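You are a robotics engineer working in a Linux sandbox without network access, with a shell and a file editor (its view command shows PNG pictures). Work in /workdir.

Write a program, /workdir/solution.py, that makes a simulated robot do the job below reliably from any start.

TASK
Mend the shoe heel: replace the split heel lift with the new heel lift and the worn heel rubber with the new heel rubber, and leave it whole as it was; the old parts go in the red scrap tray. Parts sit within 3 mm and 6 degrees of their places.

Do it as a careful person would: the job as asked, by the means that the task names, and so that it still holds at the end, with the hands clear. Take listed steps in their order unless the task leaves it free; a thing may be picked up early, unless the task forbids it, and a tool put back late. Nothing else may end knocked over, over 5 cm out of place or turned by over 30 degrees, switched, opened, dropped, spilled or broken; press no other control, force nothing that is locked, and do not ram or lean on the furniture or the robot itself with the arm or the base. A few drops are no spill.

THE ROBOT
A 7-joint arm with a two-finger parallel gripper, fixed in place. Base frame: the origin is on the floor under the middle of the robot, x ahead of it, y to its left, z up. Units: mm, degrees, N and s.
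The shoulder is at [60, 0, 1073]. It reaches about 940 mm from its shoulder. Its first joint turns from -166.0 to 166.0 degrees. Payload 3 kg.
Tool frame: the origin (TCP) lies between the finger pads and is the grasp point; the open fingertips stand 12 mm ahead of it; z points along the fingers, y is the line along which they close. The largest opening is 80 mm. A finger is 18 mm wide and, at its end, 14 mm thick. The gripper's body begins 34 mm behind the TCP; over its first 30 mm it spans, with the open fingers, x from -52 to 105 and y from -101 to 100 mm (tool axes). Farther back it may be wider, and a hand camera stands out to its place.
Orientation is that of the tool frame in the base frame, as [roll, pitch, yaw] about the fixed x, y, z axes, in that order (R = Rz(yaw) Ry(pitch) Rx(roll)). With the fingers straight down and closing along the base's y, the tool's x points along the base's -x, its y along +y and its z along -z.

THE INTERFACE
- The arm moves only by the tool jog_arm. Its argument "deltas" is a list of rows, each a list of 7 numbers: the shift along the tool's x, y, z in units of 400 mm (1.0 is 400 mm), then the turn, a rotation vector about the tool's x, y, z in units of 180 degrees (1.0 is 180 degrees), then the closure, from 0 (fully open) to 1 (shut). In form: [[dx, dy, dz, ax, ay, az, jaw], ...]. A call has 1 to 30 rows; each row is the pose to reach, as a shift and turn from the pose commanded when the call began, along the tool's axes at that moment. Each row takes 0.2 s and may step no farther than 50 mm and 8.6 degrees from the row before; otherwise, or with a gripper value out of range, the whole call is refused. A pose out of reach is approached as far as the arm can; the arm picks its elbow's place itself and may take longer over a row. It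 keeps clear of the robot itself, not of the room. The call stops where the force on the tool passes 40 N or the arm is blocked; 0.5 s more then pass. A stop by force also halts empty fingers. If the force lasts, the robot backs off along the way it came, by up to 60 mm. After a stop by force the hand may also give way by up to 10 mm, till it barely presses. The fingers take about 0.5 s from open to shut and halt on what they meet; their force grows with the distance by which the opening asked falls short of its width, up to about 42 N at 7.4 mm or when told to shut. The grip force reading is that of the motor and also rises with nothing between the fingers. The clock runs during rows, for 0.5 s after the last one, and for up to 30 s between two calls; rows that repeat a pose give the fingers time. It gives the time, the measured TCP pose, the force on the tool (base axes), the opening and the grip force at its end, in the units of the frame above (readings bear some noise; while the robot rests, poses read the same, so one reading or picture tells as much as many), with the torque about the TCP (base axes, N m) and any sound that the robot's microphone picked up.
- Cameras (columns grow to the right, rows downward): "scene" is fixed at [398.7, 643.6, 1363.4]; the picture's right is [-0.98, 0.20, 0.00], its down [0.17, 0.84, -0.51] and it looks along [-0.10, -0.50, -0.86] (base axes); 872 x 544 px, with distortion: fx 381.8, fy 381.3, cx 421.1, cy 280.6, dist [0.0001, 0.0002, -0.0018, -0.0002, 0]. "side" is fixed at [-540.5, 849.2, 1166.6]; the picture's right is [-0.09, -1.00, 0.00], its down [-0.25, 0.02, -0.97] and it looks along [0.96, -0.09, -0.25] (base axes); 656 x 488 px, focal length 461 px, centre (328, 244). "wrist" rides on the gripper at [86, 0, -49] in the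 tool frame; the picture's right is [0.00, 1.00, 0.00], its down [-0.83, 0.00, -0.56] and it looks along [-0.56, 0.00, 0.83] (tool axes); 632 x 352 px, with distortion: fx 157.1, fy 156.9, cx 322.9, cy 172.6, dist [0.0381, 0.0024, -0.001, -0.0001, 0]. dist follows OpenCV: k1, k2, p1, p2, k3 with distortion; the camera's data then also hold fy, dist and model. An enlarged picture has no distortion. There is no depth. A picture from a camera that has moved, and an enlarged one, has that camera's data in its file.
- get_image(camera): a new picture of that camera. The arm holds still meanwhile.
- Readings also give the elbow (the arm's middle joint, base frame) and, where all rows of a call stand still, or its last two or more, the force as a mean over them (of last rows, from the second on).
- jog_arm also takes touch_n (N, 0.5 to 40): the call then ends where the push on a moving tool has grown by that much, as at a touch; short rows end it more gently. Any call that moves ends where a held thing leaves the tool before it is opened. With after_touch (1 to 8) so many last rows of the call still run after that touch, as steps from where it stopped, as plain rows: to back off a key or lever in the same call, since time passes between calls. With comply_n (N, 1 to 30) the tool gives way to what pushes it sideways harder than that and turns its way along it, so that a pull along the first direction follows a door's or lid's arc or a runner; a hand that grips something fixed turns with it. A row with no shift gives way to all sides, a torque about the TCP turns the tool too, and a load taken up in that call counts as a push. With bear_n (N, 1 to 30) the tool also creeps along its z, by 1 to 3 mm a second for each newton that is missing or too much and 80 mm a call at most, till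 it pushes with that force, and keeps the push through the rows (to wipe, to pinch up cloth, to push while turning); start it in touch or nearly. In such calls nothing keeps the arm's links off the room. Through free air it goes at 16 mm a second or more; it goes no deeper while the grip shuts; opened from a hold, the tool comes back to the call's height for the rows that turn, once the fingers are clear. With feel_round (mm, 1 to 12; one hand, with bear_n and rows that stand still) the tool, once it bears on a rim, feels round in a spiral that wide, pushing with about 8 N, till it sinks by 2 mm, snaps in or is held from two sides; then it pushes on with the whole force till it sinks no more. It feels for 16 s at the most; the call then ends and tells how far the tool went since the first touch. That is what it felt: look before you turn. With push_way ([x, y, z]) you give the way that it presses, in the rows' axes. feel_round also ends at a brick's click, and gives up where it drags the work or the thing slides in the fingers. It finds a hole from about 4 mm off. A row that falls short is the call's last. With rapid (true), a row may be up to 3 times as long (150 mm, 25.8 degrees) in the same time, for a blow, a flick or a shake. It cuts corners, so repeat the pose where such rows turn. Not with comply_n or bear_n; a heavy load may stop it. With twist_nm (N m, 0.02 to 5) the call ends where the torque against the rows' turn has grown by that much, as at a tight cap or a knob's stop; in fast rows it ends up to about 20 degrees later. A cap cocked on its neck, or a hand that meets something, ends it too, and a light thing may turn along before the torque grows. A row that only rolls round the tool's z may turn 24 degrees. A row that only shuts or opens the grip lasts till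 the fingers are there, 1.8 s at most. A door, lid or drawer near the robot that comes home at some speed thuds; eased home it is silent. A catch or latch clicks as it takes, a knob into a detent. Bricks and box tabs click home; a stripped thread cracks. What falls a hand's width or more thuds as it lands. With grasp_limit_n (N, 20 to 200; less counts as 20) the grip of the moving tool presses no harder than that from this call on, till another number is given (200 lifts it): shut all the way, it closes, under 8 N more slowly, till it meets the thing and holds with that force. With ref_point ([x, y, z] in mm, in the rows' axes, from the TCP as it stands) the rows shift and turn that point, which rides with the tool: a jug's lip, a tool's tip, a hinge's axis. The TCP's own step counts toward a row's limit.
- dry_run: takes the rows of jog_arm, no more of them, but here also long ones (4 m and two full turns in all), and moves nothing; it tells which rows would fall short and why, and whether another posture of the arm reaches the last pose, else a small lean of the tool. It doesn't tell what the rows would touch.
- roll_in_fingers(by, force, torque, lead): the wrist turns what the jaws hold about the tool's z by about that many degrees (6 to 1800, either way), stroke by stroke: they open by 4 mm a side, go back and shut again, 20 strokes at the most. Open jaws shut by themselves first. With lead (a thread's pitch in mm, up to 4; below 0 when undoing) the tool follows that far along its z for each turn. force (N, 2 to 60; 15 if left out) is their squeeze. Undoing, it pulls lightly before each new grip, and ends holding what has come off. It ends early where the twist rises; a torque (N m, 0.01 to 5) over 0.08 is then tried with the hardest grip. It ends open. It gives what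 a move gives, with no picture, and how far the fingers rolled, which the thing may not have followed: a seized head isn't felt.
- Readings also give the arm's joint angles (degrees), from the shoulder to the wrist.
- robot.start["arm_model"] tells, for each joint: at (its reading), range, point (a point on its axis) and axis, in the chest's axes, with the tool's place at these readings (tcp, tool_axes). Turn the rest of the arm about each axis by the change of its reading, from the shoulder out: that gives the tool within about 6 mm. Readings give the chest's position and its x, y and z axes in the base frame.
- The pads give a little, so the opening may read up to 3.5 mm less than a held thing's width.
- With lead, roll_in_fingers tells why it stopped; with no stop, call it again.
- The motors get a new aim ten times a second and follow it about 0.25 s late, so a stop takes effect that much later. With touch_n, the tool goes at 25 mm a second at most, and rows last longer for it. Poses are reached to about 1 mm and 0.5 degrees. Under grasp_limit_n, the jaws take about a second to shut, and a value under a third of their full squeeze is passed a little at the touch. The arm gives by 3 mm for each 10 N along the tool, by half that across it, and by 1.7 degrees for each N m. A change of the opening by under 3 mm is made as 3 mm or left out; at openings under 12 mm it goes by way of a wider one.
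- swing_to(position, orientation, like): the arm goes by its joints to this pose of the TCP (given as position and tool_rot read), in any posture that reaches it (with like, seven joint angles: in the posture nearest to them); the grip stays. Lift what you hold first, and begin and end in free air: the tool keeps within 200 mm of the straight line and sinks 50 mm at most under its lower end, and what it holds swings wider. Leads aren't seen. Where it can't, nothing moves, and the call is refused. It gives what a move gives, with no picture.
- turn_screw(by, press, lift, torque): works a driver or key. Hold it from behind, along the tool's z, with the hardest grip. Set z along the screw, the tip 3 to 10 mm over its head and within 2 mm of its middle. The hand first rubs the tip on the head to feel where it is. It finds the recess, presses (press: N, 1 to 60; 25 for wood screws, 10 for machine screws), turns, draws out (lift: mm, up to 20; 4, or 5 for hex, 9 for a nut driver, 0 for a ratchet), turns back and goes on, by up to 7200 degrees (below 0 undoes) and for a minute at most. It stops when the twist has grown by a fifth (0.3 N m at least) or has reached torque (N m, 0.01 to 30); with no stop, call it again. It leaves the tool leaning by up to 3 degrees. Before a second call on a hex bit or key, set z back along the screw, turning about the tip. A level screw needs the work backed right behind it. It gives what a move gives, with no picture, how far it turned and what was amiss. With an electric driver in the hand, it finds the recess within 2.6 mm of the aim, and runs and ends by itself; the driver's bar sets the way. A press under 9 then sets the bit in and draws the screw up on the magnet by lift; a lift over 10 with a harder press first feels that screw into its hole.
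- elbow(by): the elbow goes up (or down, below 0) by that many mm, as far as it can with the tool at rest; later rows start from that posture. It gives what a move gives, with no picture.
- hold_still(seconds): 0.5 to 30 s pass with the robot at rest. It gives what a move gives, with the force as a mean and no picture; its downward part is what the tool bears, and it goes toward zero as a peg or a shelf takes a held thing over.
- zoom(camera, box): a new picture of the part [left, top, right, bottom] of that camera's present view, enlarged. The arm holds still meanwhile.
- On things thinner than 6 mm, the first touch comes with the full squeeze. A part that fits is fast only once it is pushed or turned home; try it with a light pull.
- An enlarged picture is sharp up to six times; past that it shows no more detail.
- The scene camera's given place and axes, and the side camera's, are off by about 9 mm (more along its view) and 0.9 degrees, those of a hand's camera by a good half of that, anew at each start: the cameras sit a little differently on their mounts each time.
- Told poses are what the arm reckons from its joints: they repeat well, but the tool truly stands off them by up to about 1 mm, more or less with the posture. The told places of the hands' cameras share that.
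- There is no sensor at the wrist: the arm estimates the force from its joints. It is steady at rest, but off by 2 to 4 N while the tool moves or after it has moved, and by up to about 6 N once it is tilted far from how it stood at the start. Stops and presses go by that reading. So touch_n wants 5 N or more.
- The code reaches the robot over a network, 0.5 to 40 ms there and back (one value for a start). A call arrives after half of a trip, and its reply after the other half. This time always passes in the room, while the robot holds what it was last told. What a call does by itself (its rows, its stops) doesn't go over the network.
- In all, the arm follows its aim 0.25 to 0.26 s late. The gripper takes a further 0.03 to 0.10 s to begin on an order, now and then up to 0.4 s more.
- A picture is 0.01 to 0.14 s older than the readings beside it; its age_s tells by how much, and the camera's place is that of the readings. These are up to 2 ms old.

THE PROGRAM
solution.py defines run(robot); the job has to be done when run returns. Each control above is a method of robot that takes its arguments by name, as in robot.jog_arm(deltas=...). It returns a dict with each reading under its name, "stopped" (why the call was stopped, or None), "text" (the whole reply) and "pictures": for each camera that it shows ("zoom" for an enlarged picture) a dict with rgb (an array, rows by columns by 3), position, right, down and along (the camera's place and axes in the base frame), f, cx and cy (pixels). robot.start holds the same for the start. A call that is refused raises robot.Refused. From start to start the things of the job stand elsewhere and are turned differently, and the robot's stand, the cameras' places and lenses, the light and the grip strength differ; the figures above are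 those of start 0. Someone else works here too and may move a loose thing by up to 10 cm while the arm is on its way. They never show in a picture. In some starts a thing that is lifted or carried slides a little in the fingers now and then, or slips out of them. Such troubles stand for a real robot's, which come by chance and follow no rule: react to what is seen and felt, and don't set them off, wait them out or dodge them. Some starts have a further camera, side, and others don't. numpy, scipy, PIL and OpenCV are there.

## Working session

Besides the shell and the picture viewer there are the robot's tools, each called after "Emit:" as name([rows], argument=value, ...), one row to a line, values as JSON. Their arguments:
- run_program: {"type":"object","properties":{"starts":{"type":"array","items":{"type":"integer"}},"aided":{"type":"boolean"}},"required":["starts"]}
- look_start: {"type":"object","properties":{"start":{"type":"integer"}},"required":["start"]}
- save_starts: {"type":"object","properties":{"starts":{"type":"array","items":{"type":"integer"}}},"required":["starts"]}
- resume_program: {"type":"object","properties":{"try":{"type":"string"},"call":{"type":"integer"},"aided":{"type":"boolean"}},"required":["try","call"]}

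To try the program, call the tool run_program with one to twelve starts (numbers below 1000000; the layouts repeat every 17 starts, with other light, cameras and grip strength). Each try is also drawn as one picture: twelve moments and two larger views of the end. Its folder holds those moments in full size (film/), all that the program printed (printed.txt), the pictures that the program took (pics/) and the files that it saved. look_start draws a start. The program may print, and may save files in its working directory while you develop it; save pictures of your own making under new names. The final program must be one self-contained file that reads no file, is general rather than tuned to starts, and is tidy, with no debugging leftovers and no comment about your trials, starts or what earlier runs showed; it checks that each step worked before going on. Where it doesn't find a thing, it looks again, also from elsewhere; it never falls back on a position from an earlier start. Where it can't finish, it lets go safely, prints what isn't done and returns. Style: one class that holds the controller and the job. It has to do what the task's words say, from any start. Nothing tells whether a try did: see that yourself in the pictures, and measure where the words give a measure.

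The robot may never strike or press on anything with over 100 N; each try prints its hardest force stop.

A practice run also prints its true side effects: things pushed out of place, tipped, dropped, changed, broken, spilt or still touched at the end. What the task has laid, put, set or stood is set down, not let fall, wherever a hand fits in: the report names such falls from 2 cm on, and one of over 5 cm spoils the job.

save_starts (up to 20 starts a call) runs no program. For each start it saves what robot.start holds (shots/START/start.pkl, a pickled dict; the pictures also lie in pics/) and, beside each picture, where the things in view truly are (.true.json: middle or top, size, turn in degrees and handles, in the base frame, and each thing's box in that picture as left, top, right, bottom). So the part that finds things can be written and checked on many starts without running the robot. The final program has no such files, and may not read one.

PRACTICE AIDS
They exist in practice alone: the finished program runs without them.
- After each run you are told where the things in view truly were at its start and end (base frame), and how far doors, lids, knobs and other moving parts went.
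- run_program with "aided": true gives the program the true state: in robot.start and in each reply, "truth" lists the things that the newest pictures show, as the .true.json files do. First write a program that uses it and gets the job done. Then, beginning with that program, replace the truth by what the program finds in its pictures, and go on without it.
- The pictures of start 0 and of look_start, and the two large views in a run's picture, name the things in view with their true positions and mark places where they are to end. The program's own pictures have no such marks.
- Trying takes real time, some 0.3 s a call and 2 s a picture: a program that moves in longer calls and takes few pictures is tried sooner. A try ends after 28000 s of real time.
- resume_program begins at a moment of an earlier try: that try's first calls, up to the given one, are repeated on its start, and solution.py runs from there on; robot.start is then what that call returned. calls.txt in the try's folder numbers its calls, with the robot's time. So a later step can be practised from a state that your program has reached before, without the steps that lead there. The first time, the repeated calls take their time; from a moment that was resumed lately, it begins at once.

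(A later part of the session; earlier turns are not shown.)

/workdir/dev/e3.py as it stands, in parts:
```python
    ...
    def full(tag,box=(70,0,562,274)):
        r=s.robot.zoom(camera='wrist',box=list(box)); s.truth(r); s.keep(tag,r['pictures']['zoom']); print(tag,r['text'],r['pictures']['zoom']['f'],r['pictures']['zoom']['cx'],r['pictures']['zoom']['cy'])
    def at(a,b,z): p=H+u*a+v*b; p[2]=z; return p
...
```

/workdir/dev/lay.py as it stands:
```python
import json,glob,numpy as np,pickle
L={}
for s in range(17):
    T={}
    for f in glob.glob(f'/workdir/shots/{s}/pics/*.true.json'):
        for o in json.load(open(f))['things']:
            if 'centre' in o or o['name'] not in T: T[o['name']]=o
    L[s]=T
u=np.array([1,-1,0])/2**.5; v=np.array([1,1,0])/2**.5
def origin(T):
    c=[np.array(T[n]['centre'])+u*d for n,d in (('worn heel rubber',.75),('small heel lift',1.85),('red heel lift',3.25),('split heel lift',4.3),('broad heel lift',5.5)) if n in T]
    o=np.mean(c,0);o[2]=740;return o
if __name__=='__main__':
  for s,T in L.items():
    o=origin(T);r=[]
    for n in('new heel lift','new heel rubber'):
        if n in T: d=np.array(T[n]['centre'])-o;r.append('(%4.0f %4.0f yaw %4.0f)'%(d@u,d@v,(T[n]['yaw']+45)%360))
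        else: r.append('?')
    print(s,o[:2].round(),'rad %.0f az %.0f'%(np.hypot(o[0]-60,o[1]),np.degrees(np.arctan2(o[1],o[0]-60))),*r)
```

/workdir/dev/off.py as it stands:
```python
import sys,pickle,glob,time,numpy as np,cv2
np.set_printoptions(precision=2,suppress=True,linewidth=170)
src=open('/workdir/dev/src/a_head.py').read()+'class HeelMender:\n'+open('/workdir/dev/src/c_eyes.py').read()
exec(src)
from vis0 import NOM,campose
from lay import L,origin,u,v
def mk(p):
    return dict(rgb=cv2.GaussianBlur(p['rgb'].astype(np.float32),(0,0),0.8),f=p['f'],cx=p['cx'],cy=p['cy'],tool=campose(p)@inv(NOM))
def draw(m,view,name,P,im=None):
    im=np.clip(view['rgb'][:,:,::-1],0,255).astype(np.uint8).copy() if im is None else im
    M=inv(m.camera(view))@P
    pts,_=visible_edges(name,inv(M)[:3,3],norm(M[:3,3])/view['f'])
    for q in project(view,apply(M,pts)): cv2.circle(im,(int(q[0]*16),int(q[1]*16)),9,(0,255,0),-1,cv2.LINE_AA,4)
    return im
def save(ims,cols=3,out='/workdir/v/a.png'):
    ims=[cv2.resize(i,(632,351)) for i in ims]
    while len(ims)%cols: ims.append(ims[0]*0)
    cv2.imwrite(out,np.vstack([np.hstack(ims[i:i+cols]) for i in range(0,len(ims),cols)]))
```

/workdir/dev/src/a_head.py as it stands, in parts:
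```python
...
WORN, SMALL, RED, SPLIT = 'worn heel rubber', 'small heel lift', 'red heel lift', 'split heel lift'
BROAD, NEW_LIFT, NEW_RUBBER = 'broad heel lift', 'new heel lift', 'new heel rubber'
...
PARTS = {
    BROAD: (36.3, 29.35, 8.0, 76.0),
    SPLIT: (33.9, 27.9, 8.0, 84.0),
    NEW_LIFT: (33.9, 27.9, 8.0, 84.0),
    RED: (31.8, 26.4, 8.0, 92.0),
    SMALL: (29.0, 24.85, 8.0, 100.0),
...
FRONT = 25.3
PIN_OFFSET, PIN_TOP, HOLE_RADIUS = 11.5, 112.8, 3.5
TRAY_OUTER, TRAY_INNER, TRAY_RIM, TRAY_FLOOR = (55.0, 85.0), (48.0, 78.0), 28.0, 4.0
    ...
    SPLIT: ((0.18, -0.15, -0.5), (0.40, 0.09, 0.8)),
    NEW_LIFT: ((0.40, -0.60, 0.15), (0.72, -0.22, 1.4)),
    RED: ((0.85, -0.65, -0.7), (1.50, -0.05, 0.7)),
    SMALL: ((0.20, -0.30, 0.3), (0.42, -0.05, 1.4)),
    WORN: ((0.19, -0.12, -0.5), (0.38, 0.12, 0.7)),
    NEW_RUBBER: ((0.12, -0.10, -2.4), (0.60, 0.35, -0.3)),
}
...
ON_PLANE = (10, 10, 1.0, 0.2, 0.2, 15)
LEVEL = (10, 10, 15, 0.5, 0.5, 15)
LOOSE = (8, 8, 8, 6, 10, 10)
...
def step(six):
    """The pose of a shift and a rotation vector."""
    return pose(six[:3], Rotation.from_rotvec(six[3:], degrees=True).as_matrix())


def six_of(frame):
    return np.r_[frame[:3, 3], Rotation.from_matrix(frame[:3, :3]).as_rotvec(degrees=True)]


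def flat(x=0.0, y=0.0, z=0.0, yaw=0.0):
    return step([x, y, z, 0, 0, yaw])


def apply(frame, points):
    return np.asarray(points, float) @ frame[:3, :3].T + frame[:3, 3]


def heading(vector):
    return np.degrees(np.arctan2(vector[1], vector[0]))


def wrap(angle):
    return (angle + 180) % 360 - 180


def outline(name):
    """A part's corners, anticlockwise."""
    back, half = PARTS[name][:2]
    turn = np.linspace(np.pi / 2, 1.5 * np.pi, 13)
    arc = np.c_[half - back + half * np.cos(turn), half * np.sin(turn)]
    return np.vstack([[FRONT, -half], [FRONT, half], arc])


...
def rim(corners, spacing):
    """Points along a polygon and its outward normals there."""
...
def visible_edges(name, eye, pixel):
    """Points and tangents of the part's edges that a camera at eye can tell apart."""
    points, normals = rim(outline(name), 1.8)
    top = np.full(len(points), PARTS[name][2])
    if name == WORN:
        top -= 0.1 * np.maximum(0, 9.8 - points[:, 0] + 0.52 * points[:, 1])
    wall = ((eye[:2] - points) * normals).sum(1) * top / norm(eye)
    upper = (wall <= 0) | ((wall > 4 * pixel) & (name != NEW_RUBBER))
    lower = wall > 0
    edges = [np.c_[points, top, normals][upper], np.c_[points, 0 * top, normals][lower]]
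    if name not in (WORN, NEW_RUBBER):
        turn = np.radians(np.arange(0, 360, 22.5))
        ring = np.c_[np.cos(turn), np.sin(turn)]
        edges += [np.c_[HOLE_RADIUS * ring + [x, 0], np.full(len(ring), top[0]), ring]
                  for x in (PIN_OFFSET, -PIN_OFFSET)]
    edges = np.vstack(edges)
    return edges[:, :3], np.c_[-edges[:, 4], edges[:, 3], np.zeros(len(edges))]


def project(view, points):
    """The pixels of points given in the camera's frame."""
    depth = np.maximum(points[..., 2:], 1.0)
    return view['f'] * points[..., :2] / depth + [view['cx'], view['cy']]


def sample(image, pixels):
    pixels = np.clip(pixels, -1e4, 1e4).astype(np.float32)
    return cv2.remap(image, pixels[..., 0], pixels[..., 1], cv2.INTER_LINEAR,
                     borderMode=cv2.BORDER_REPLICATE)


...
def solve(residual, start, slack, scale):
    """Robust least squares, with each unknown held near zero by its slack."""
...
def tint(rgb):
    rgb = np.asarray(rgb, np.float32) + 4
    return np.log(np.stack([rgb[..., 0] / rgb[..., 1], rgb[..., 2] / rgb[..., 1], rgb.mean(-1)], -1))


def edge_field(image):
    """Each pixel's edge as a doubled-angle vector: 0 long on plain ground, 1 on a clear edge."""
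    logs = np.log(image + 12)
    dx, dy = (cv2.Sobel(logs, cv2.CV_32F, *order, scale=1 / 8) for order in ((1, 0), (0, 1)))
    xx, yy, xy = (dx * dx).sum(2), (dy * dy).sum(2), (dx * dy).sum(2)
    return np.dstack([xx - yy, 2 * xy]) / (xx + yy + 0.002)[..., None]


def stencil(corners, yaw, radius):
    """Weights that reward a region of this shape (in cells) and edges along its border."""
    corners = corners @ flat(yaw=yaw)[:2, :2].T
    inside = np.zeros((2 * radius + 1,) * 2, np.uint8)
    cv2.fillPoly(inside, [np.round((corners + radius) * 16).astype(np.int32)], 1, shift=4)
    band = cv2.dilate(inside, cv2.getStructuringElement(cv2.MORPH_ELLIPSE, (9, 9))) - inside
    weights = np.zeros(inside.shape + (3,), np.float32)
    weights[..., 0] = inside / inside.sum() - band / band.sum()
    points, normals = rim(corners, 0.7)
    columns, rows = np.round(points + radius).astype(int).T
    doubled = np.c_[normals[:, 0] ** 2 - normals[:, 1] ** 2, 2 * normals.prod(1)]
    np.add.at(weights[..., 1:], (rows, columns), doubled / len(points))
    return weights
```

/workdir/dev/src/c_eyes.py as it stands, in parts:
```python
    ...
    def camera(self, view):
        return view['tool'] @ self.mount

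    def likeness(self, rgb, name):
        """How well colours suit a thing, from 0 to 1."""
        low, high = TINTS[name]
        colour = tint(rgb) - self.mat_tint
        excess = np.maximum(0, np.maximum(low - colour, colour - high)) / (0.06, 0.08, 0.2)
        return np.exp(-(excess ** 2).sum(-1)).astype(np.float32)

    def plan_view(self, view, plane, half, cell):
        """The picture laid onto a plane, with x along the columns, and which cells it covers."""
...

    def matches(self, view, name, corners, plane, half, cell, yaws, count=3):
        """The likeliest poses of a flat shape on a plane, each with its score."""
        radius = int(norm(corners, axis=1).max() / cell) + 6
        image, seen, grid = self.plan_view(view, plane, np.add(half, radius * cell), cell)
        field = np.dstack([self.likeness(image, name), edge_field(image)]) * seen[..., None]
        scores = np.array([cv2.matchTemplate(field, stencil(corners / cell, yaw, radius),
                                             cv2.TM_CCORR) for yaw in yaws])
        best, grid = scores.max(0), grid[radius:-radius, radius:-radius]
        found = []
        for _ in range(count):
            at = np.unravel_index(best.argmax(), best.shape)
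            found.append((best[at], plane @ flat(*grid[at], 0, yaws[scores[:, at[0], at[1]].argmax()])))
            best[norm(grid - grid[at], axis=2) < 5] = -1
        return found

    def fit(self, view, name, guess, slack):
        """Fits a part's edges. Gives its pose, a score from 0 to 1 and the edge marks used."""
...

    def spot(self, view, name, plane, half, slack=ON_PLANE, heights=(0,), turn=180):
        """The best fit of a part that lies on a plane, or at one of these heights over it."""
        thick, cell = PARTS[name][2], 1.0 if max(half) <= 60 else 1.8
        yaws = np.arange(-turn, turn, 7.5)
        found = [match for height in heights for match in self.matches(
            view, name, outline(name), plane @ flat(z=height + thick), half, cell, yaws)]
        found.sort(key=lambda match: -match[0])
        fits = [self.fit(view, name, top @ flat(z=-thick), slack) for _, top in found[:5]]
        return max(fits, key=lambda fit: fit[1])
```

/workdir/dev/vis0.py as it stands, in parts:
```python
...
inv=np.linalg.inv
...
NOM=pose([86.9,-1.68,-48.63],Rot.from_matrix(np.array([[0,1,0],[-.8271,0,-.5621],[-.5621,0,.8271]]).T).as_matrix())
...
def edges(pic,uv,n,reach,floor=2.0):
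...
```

View /workdir/v/a.png

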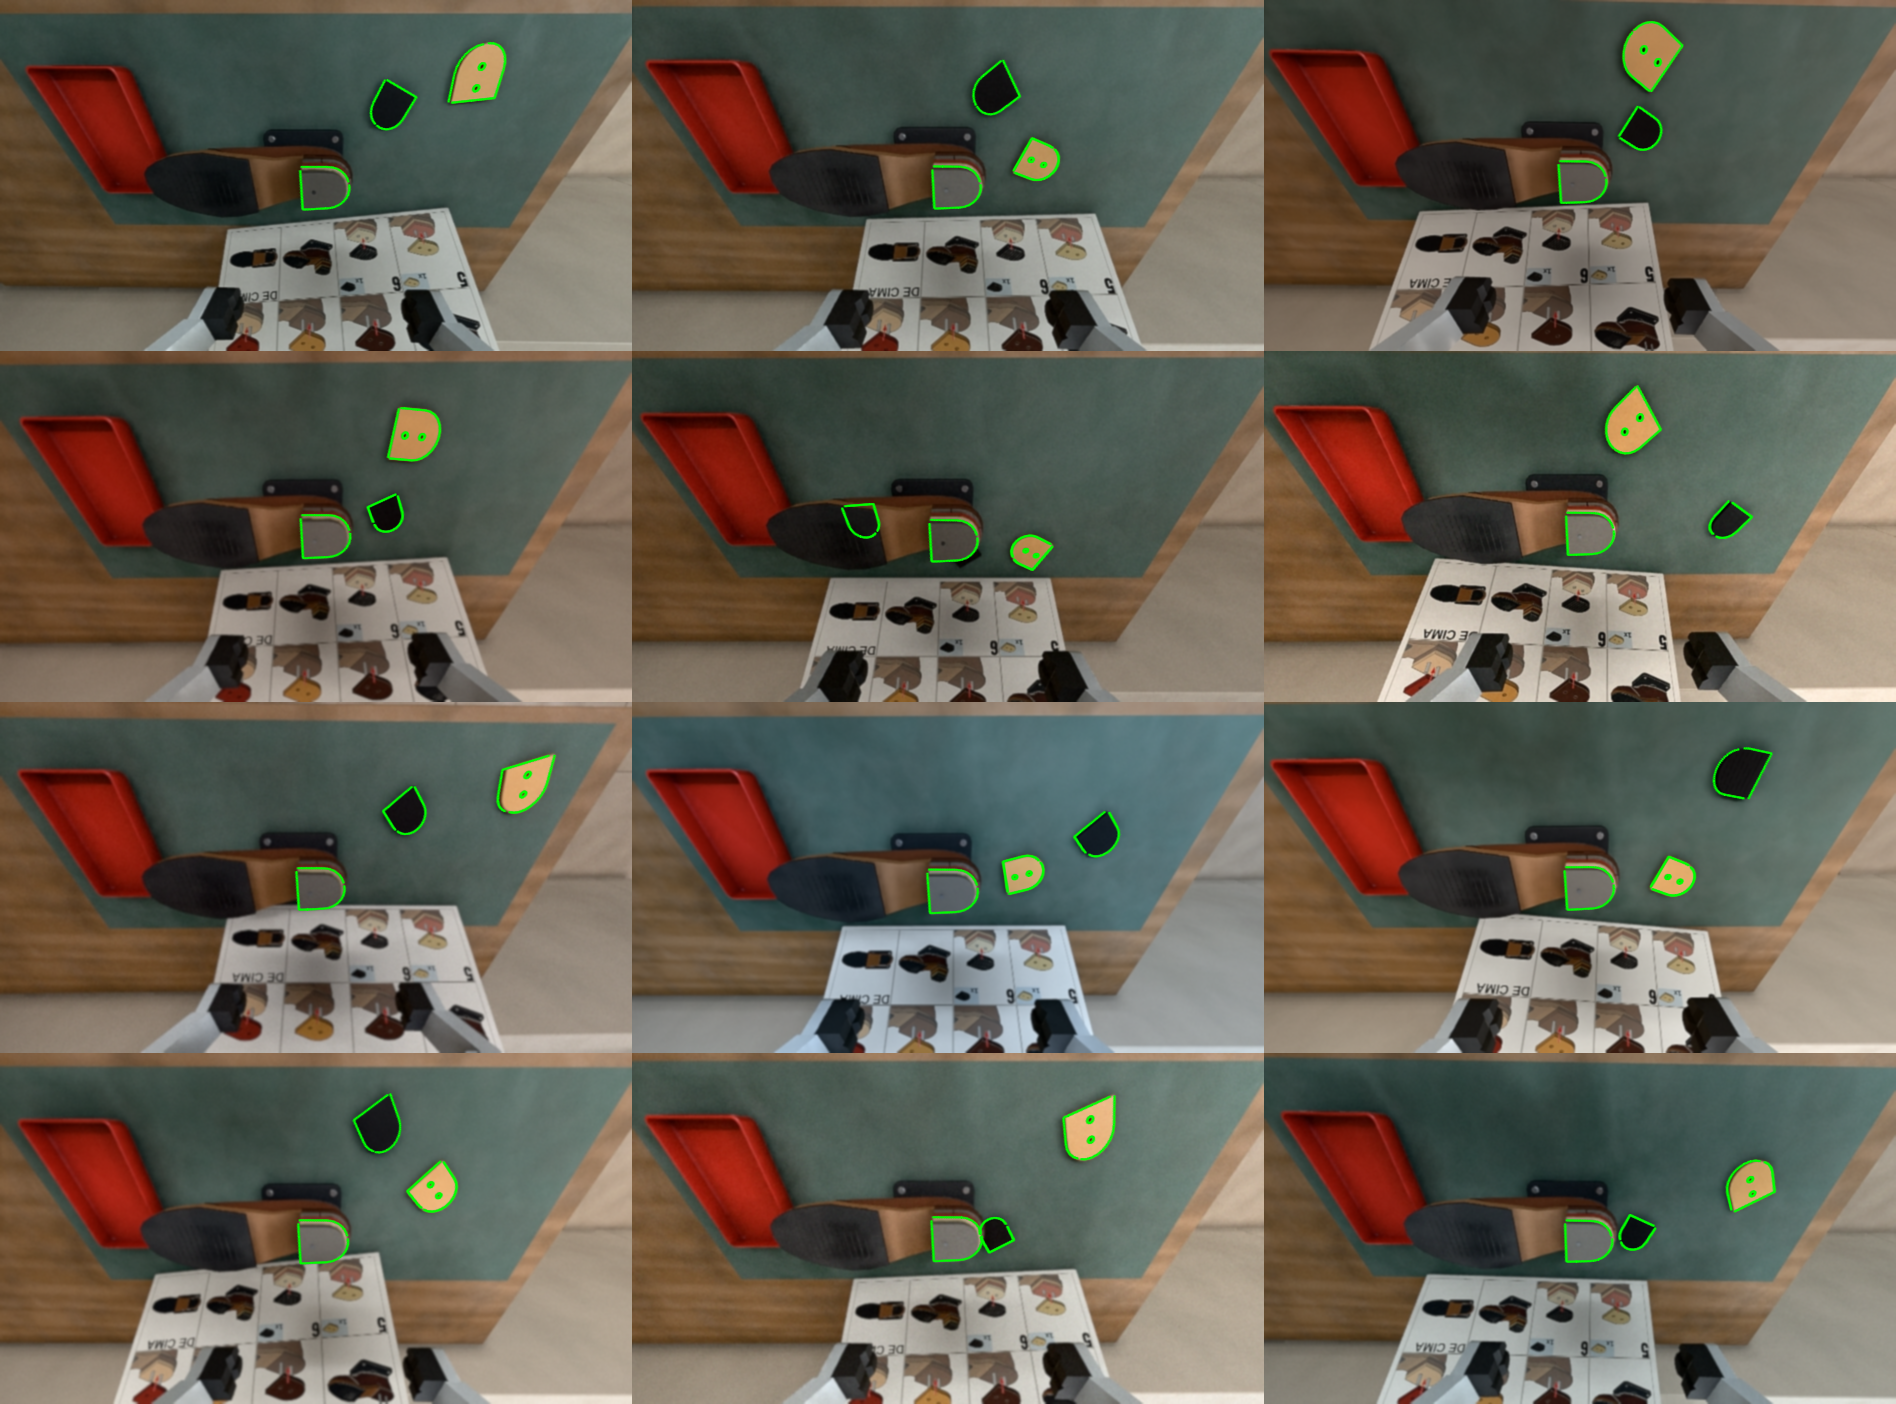

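```bash
cd /workdir/dev && cat > t2.py <<'E'
from off import *
ims=[];tints={}
def face(m,V,n,P):
    f=np.c_[0.75*rim(outline(n),3.)[0],np.zeros(len(rim(outline(n),3.)[0]))]
    q=project(V,apply(inv(m.camera(V))@P@flat(z=PARTS[n][2]),f));tints.setdefault(n,[]).append(np.percentile(tint(sample(V['rgb'],q[None]))[0]-m.mat_tint,[15,85],axis=0))
for d in sorted(glob.glob('../runs/005_*')):
    s=int(d.split('start')[1]);log=pickle.load(open(d+'/log.pkl','rb'));T=L[s%17];o=origin(T)
    m=HeelMender();m.mount=NOM;V=mk(log[0]['pic']);H=flat(*o,-45)
    img,seen,g=m.plan_view(V,H@flat(0,-20),(350,130),4);c=tint(img[seen]);m.mat_tint=np.median(c[c[:,0]<-.05],0)
    P,sc,mk0=m.spot(V,WORN,H@flat(0,0,108),(40,40),LEVEL,heights=(-12,0,12),turn=15)
    obs=[];scs=[];t=time.time()
    for i in range(4,9):
        V=mk(log[i]['pic']);Q,sc,marks=m.spot(V,WORN,P,(35,35),LEVEL,heights=(-16,-8,0,8,16),turn=7.5);obs.append((V,marks));scs.append(sc);face(m,V,WORN,Q)
        if s in(21,25,29): ims.append(draw(m,V,WORN,Q))
    def res(x):
        mount=step(x[:6]*[1,1,1,0,0,0])@NOM@step(x[:6]*[0,0,0,1,1,1]);W=P@step(x[6:])
        return np.concatenate([((project(V,apply(inv(V['tool']@mount)@W,p))-q)*n).sum(1) for V,(p,q,n) in obs])
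    x=np.zeros(12)
    for sc in (20,5,1.5): x=solve(res,x,[15,15,15,.6,.6,.6,30,30,30,.3,.3,10],sc)
    W=P@step(x[6:]);dz=848-W[2,3]
    mount=step(x[:6]*[1,1,1,0,0,0])@NOM@step(x[:6]*[0,0,0,1,1,1]);m.mount=flat(z=-dz)@mount
    print(s,np.round(scs,2),'mount',x[:6]-[0,0,dz,0,0,0],'heel',six_of(inv(H)@W)[[0,1,3,4,5]],'res %.2f'%np.median(abs(res(x))),'%.1fs'%(time.time()-t))
    for i,n in ((9,NEW_LIFT),(10,NEW_RUBBER)):
        V=mk(log[i]['pic']);c=np.array(T[n]['centre'],float);Q,sc,_=m.spot(V,n,flat(c[0],c[1],740),(40,40),LEVEL);face(m,V,n,Q)
        print('     ',n,apply(Q,[(FRONT-PARTS[n][0])/2,0,4])-c,'%.1f %.2f'%(wrap(heading(Q[:,0])-T[n]['yaw']),sc))
        V=mk(log[0]['pic']);Q,sc,_=m.fit(V,n,Q,LEVEL)
        if s!=22: face(m,V,n,Q)
for n,t in tints.items(): t=np.array(t);print(n,t[:,0].min(0),np.percentile(t[:,0],10,axis=0),np.percentile(t[:,1],90,axis=0),t[:,1].max(0))
save(ims)
E
python3 t2.py
```

```text
17 [0.89 0.98 0.99 0.96 0.99] mount [ 3.039  2.369 -2.492 -0.248 -0.339 -0.439] heel [-0.146  0.136  0.208 -0.237 -0.066] res 0.20 0.8s
      new heel lift [-0.964  0.916  0.121] -0.2 0.94
      new heel rubber [-0.636  0.517  0.252] 0.0 0.52
18 [0.97 0.93 0.93 0.97 1.  ] mount [-4.397 -0.565  3.031  0.338  0.071 -0.32 ] heel [-0.137  0.482  0.052  0.025  0.095] res 0.23 0.7s
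      new heel lift [-0.131  0.423  0.279] 0.7 0.97
      new heel rubber [-0.226  0.296  0.56 ] 0.0 1.00
19 [0.66 0.96 0.68 0.93 0.99] mount [-6.817  2.332 -0.638 -0.372  0.938 -0.754] heel [-0.104  0.534 -0.134  0.028  0.266] res 0.73 0.8s
      new heel lift [ 0.213  0.286 -0.652] 0.2 0.94
      new heel rubber [ 0.054 -0.087  0.338] 0.3 1.00
21 [0.97 0.93 0.75 0.98 0.79] mount [-1.707 -0.809 -4.374  0.651  0.311  0.354] heel [-0.371  0.147 -0.123  0.048  0.228] res 0.38 0.8s
      new heel lift [-0.598 -0.369  0.83 ] 0.3 0.89
      new heel rubber [-0.288  0.008  0.514] -0.2 1.00
22 [0.97 0.75 0.98 0.88 0.97] mount [ 0.385  2.593  5.639 -0.52   0.016  0.011] heel [-0.29  -0.087  0.081  0.028  0.016] res 0.27 0.8s
      new heel lift [0.151 0.46  0.42 ] 0.1 0.98
      new heel rubber [-0.268  0.844  0.752] 0.4 0.80
23 [0.98 0.83 0.76 0.93 0.98] mount [-7.073 -3.702  0.918 -0.17   0.275  0.067] heel [-0.081 -1.245 -0.127 -0.123  0.127] res 0.45 0.8s
      new heel lift [ 0.514 -1.033 -0.14 ] 0.3 0.88
      new heel rubber [ 0.379 -0.51  -0.15 ] -0.3 0.99
24 [0.95 0.96 1.   0.95 0.77] mount [  4.922   1.582 -10.601  -0.074   0.794   0.197] heel [-0.624 -0.548  0.083 -0.06  -0.064] res 0.27 0.9s
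      new heel lift [-0.721  1.275 -1.371] 0.0 0.70
      new heel rubber [-0.911 -0.328  0.135] -0.1 0.99
25 [0.7  0.84 0.68 1.   0.94] mount [-1.349  6.991  3.172 -0.064 -0.048 -0.04 ] heel [-3.452 -1.831  0.021  0.09   0.067] res 0.58 0.9s
      new heel lift [0.337 4.069 0.195] 0.3 0.97
      new heel rubber [ 0.397  3.487 -0.257] 0.0 0.01
28 [0.66 0.96 0.62 1.   0.84] mount [-5.701 -0.226  8.072 -0.445 -0.096  0.208] heel [-0.899  0.422  0.011 -0.014  0.178] res 0.40 0.9s
      new heel lift [0.386 1.352 0.608] 0.7 0.99
      new heel rubber [-0.358  1.026  0.188] -0.0 1.00
29 [0.96 0.79 1.   0.99 0.82] mount [ 2.704  3.062 -0.978  0.331 -0.478 -0.351] heel [-0.327 -0.241  0.074 -0.092 -0.127] res 0.34 0.9s
      new heel lift [-0.848 -0.267  0.206] 0.3 1.00
      new heel rubber [-0.032 -0.345 -0.24 ] -0.4 1.00
31 [0.69 0.82 0.81 0.94 0.78] mount [-1.722 -2.716  1.423 -0.05   0.639  0.158] heel [ 0.747  1.514 -0.268 -0.092  0.324] res 0.61 0.9s
      new heel lift [ 1.425  0.902 -1.072] 0.4 0.86
      new heel rubber [ 1.282 -0.184  0.243] 0.8 1.00
32 [0.99 0.91 0.8  0.98 0.91] mount [-1.91  -3.521  0.112  0.102  0.894 -0.589] heel [ 0.257  0.697 -0.166 -0.063  0.099] res 0.54 0.7s
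      new heel lift [0.002 0.636 0.301] 0.3 0.94
      new heel rubber [0.034 0.682 0.279] 0.4 0.63
worn heel rubber [ 0.189 -0.191 -0.745] [ 0.206 -0.054 -0.55 ] [0.286 0.035 0.316] [0.33  0.045 0.566]
new heel lift [ 0.375 -0.443  0.367] [ 0.432 -0.409  0.469] [ 0.499 -0.287  0.812] [ 0.516 -0.231  0.88 ]
new heel rubber [-0.159 -0.171 -2.21 ] [ 0.011 -0.036 -1.745] [ 0.464  0.239 -1.038] [ 0.535  0.252 -0.948]
```

View /workdir/v/a.png

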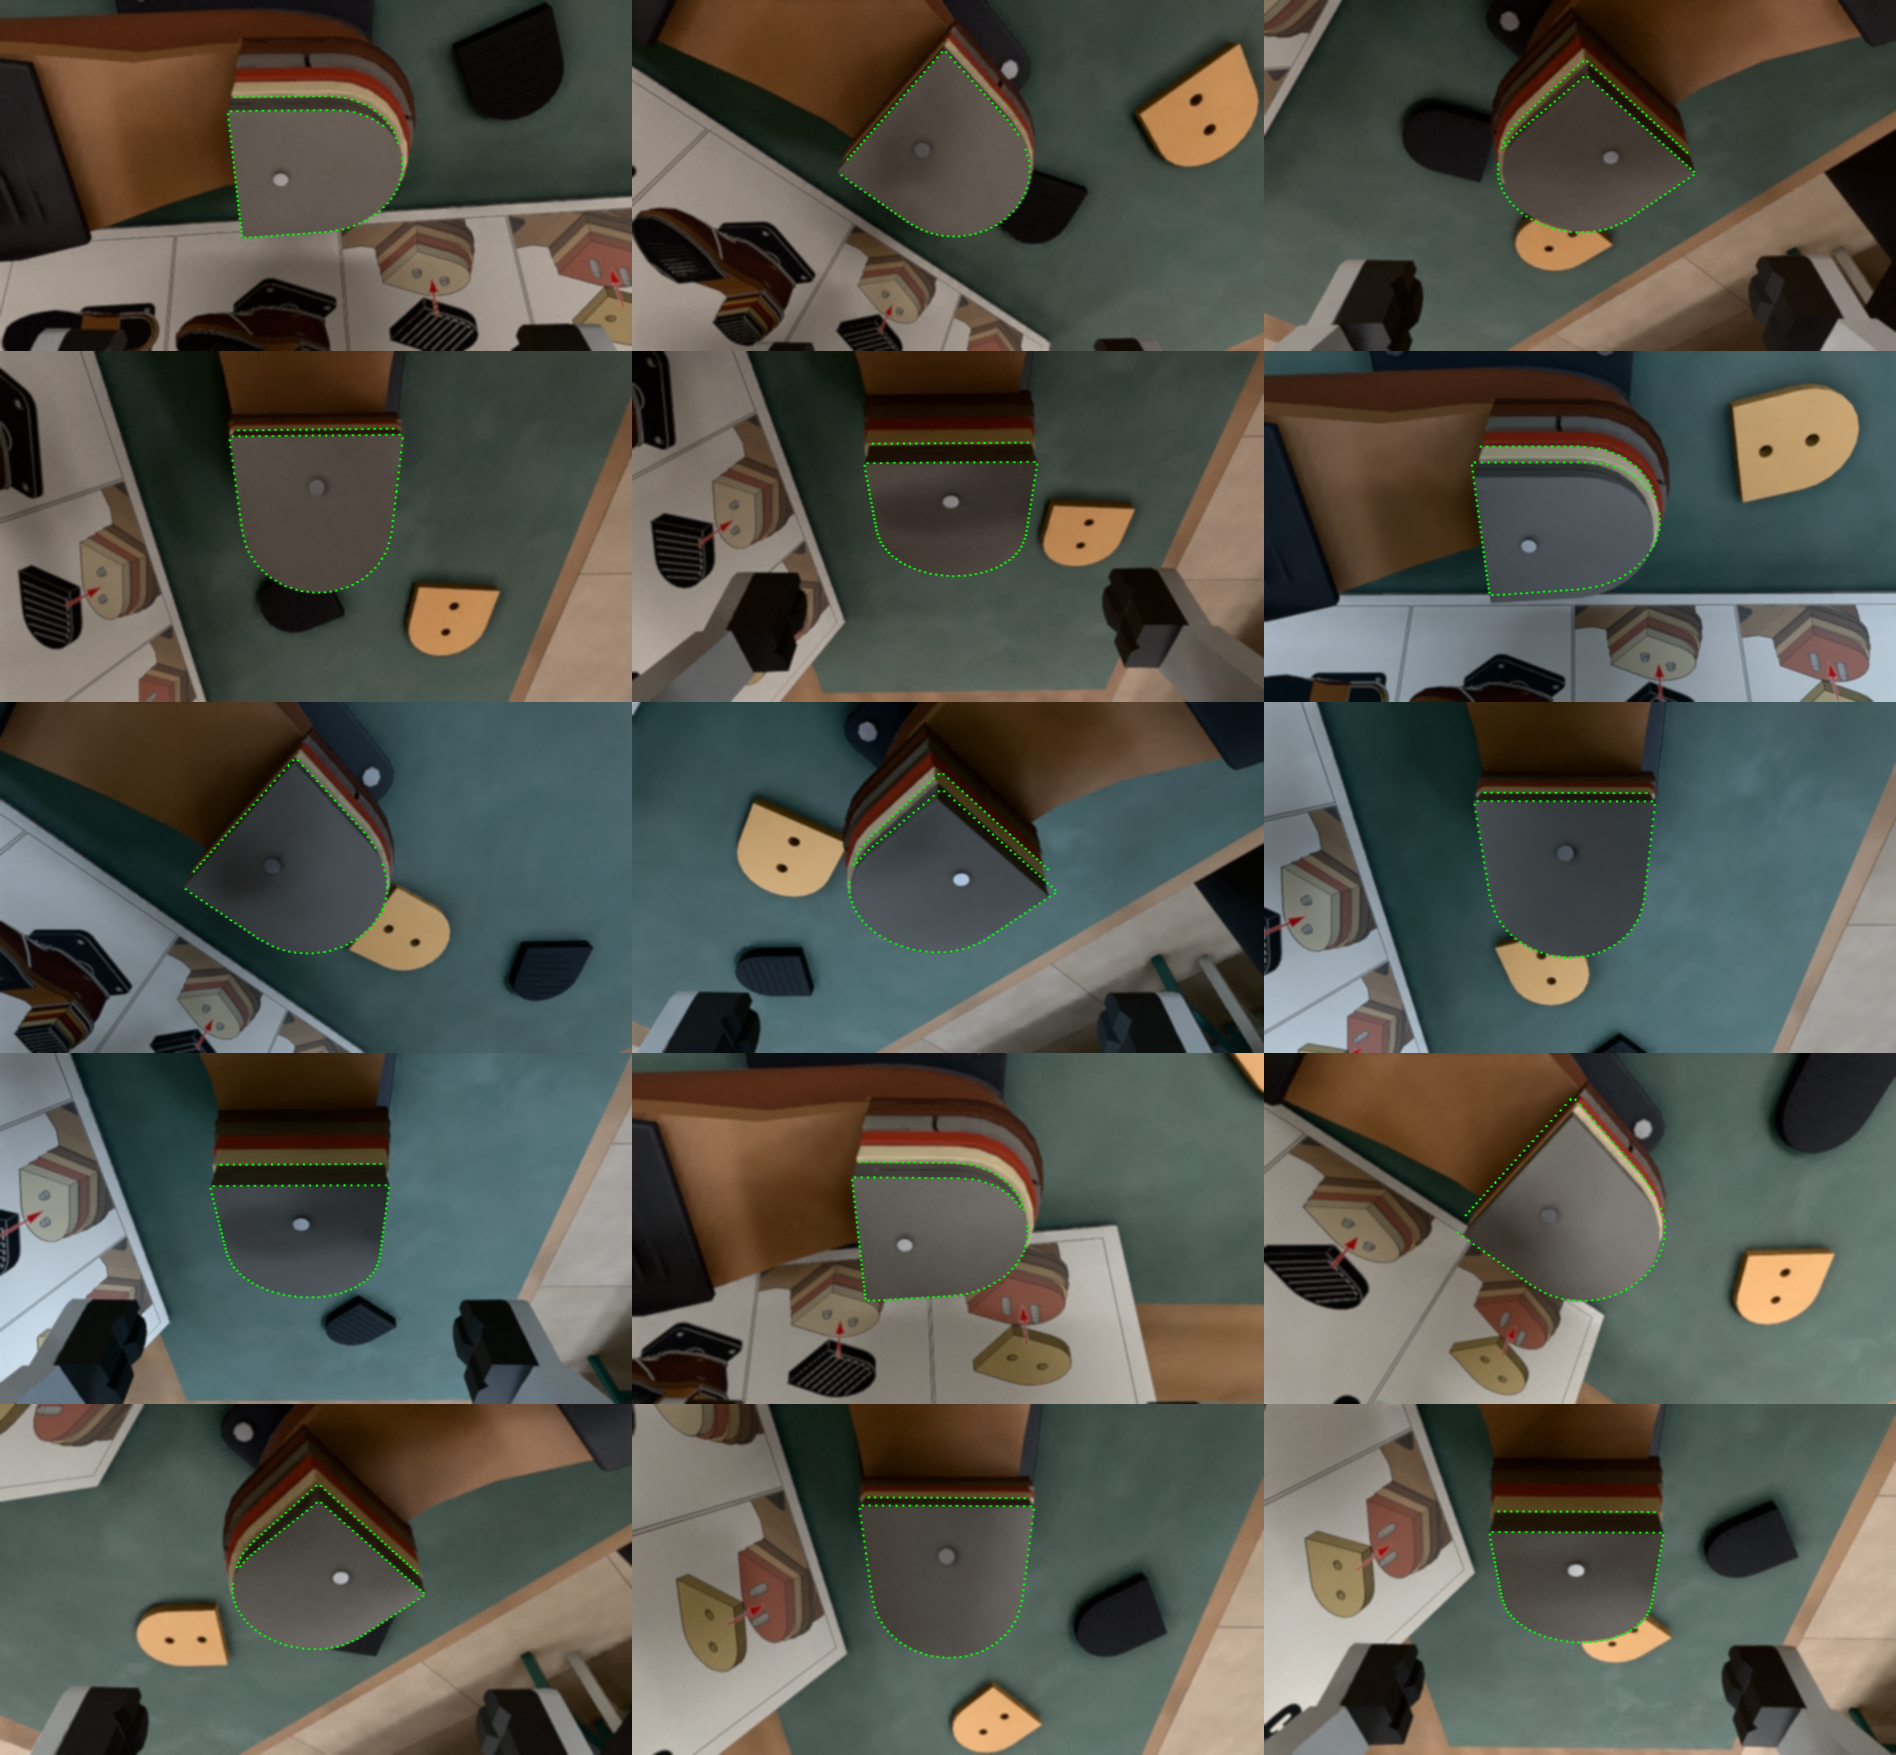

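```bash
cd /workdir/dev && python3 - <<'E'
import re
p='src/a_head.py';s=open(p).read()
a=s.index('def stencil');
s=s[:a]+'''def stencil(corners, drop, radius):
    """Weights that reward a plate's colour and edges; its underside shows shifted by drop."""
    inside = np.zeros((2 * radius + 1,) * 2, np.uint8)
    hull = cv2.convexHull(np.round((np.vstack([corners, corners + drop]) + radius) * 16).astype(np.int32))
    cv2.fillConvexPoly(inside, hull, 1, shift=4)
    band = cv2.dilate(inside, cv2.getStructuringElement(cv2.MORPH_ELLIPSE, (9, 9))) - inside
    weights = np.zeros(inside.shape + (3,), np.float32)
    weights[..., 0] = inside / inside.sum() - band / band.sum()
    points, normals = rim(corners, 0.7)
    wall = normals @ drop > 1
    points, normals = np.vstack([points, points[wall] + drop]), np.vstack([normals, normals[wall]])
    columns, rows = np.round(points + radius).astype(int).T
    doubled = np.c_[normals[:, 0] ** 2 - normals[:, 1] ** 2, 2 * normals.prod(1)]
    np.add.at(weights[..., 1:], (rows, columns), doubled / len(points))
    return weights


'''
s=s.replace('''    if name not in (WORN, NEW_RUBBER):
        turn = np.radians(np.arange(0, 360, 22.5))
        ring = np.c_[np.cos(turn), np.sin(turn)]
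        edges += [np.c_[HOLE_RADIUS * ring + [x, 0], np.full(len(ring), top[0]), ring]
                  for x in (PIN_OFFSET, -PIN_OFFSET)]
''','''    turn = np.radians(np.arange(0, 360, 22.5))
    ring = np.c_[np.cos(turn), np.sin(turn)]
    for x, radius in {WORN: NAIL, NEW_RUBBER: ()}.get(name, HOLES):
        edges.append(np.c_[radius * ring + [x, 0], np.full(len(ring), PARTS[name][2]), ring])
''')
s=s.replace("PIN_OFFSET, PIN_TOP, HOLE_RADIUS = 11.5, 112.8, 3.5","HOLES, NAIL = ((11.5, 3.5), (-11.5, 3.5)), ((8.0, 2.4),)\nPIN_TOP = 112.8")
s=s.replace("WORN: ((0.19, -0.12, -0.5), (0.38, 0.12, 0.7))","WORN: ((0.18, -0.14, -0.8), (0.38, 0.12, 0.7))")
s=s.replace("NEW_RUBBER: ((0.12, -0.10, -2.4), (0.60, 0.35, -0.3))","NEW_RUBBER: ((-0.15, -0.15, -3.0), (0.60, 0.35, -0.7))")
s=s.replace("NEW_LIFT: ((0.40, -0.60, 0.15), (0.72, -0.22, 1.4))","NEW_LIFT: ((0.38, -0.60, 0.1), (0.72, -0.22, 1.4))")
open(p,'w').write(s)
p='src/c_eyes.py';s=open(p).read()
a=s.index('    def matches');b=s.index('    def fit')
s=s[:a]+'''    def matches(self, view, name, corners, plane, half, cell, yaws, thickness=0.0, count=3):
        """The likeliest poses of a plate whose top lies in a plane, each with its score."""
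        eye = apply(inv(plane), self.camera(view)[:3, 3])
        drop = eye[:2] * thickness / (eye[2] + thickness) / cell
        radius = int(norm(corners, axis=1).max() / cell + norm(drop)) + 6
        image, seen, grid = self.plan_view(view, plane, np.add(half, radius * cell), cell)
        field = np.dstack([self.likeness(image, name), edge_field(image)]) * seen[..., None]
        shapes = [corners @ flat(yaw=yaw)[:2, :2].T / cell for yaw in yaws]
        scores = np.array([cv2.matchTemplate(field, stencil(shape, drop, radius), cv2.TM_CCORR)
                           for shape in shapes])
        best, grid = scores.max(0), grid[radius:-radius, radius:-radius]
        found = []
        for _ in range(count):
            row, column = np.unravel_index(best.argmax(), best.shape)
            yaw = yaws[scores[:, row, column].argmax()]
            found.append((best[row, column], plane @ flat(*grid[row, column], 0, yaw)))
            best[norm(grid - grid[row, column], axis=2) < 5 * cell] = -1
        return found

'''+s[b:]
a=s.index('    def spot')
s=s[:a]+'''    def spot(self, view, name, plane, half, heights=(0,), turn=180, slack=ON_PLANE):
        """The best fit of a part that lies on a plane, or at one of these heights over it."""
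        thickness, wide = PARTS[name][2], max(half) > 45
        yaws = np.arange(-turn, min(turn + 1, 180), 7.5)
        found = []
        for height in heights:
            if wide:
                top = plane @ flat(z=height + thickness / 2)
                found += [(score, place @ flat(z=-thickness / 2)) for score, place in
                          self.matches(view, name, outline(name), top, half, 1.8, yaws)]
            else:
                top = plane @ flat(z=height + thickness)
                found += [(score, place @ flat(z=-thickness)) for score, place in
                          self.matches(view, name, outline(name), top, half, 1.0, yaws, thickness)]
        found.sort(key=lambda match: -match[0])
        fits = [self.spot(view, name, place, (12, 12), turn=7.5, slack=slack) if wide
                else self.fit(view, name, place, slack) for _, place in found[:4]]
        return max(fits, key=lambda fit: fit[1])

'''
open(p,'w').write(s)
E
sed -i 's/(40,40),LEVEL,heights=(-12,0,12),turn=15)/(40,40),heights=(-12,0,12),turn=15,slack=LEVEL)/; s/(35,35),LEVEL,heights=(-16,-8,0,8,16),turn=7.5)/(35,35),heights=(-18,-12,-6,0,6,12,18),turn=0,slack=LEVEL)/; s/(40,40),LEVEL);face/(40,40),slack=LEVEL);face/' t2.py && python3 t2.py | grep -v '^   '; cat > t3.py <<'E'
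from off import *
log=pickle.load(open('../runs/003_start10/log.pkl','rb'))
m=HeelMender();m.mount=step(np.array([-12.8,3.0,8.2,.14,-.15,.25]))@NOM;H=flat(379.33,458.98,740,-45.1);m.mat_tint=tint([60,76,67])
ims=[]
for i in (5,10,13,14):
    V=mk(log[i]['pic']);g=H@flat(z=108+(50 if i==14 else 0));P,sc,_=m.fit(V,WORN,g,LEVEL);print(i,six_of(inv(g)@P),sc)
    img,_,_=m.plan_view(V,P@flat(8,0,9.55),(6.32,3.51),.02);img=np.clip(img*1.5,0,255).astype(np.uint8)[:,:,::-1].copy();cv2.circle(img,(316,176),120,(0,255,0));ims.append(img)
for i,n in((22,SMALL),(30,RED),(38,SPLIT),(26,SMALL)):
    V=mk(log[i]['pic']);g=H@flat(z=PARTS[n][3]+50)
    if i==26: P,sc,_=m.spot(V,n,H@flat(-200,-20,8),(30,30),slack=LOOSE)
    else: P,sc,_=m.fit(V,n,g,LOOSE)
    print(i,six_of(inv(g)@P),sc)
    img,_,_=m.plan_view(V,P@flat(0,0,8),(18.96,10.53),.06);img=np.clip(img*1.2,0,255).astype(np.uint8)[:,:,::-1].copy()
    for x in(11.5,-11.5):cv2.circle(img,(int(316+x/.06),176),int(3.5/.06),(0,255,0))
    ims+=[img,draw(m,V,n,P)]
save(ims)
E
python3 t3.py
```

```text
17 [0.63 0.86 0.9  0.85 0.89] mount [ 3.192  2.676 -2.312 -0.371 -0.464 -0.425] heel [-0.207  0.097  0.188 -0.159 -0.132] res 0.22 0.8s
18 [0.86 0.88 0.9  0.85 0.9 ] mount [-4.401 -0.957  2.973  0.341  0.228 -0.366] heel [-0.187  0.522 -0.001  0.049  0.282] res 0.28 1.0s
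19 [0.58 0.82 0.9  0.79 0.89] mount [-6.505  3.312 -0.884 -0.439  0.71  -0.767] heel [-0.297  0.017  0.009  0.081  0.172] res 0.41 0.7s
21 [0.87 0.73 0.88 0.87 0.68] mount [-1.405  0.275 -4.197  0.61  -0.162  0.44 ] heel [-0.097 -0.207  0.062  0.021 -0.016] res 0.37 0.7s
22 [0.86 0.71 0.92 0.88 0.9 ] mount [ 0.366  2.551  5.622 -0.51   0.034  0.013] heel [-0.294 -0.085  0.078  0.02   0.016] res 0.27 0.7s
23 [0.87 0.85 0.9  0.82 0.88] mount [-6.995 -3.331  0.784 -0.144  0.133  0.113] heel [-0.059 -1.317 -0.09  -0.109 -0.008] res 0.30 0.7s
24 [0.63 0.85 0.91 0.84 0.68] mount [  4.93    2.147 -10.384  -0.183   0.569   0.294] heel [-0.79  -0.611  0.15  -0.025 -0.229] res 0.32 0.7s
25 [0.89 0.83 0.9  0.88 0.86] mount [0.978 5.226 2.789 0.178 0.047 0.046] heel [-0.707 -0.083 -0.04   0.03  -0.113] res 0.39 0.7s
28 [0.64 0.85 0.9  0.88 0.76] mount [-5.721 -0.118  8.048 -0.428 -0.149  0.204] heel [-0.893  0.416  0.001 -0.014  0.158] res 0.37 0.7s
29 [0.63 0.55 0.89 0.87 0.71] mount [ 1.923  5.959  0.509 -0.54  -1.08   0.471] heel [-1.983 -2.307  0.315  0.038 -0.96 ] res 1.03 0.7s
31 [0.88 0.78 0.9  0.83 0.73] mount [-1.343 -1.257  1.386 -0.164  0.31   0.054] heel [ 0.625  0.771 -0.045 -0.081  0.155] res 0.47 0.7s
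32 [0.9  0.81 0.87 0.87 0.85] mount [-1.745 -2.862  0.052  0.104  0.652 -0.615] heel [ 0.322  0.502 -0.071 -0.076  0.007] res 0.38 0.7s
worn heel rubber [ 0.189 -0.189 -0.745] [ 0.206 -0.054 -0.55 ] [0.286 0.036 0.316] [0.331 0.045 0.566]
new heel lift [ 0.376 -0.443  0.366] [ 0.432 -0.409  0.469] [ 0.499 -0.287  0.812] [ 0.517 -0.231  0.88 ]
new heel rubber [-0.159 -0.17  -2.21 ] [ 0.01  -0.038 -1.744] [ 0.464  0.24  -1.038] [ 0.533  0.252 -0.95 ]
5 [-0.138  0.286 -0.367  0.273 -0.042 -0.093] 0.7935483870967742
10 [ 0.093 -0.17  -0.132 -0.015  0.01   0.142] 0.5272204312411222
13 [-0.505 -0.091 -0.274 -0.049 -0.079 -0.019] 0.8130806333878461
14 [ 0.189  0.397  0.239 -0.076  0.077  0.103] 0.7180441429509836
22 [-0.371  0.154 -0.399  0.116  0.006 -0.12 ] 0.9345238095238095
30 [-0.306  0.399 -0.89  -0.046 -0.219 -0.053] 0.9315697595823643
38 [ 0.463 -0.179  0.467  0.288 -0.283  0.091] 0.8856614259156315
26 [-199.094  -20.152 -142.534   -3.863   12.776    0.602] 1.0
```

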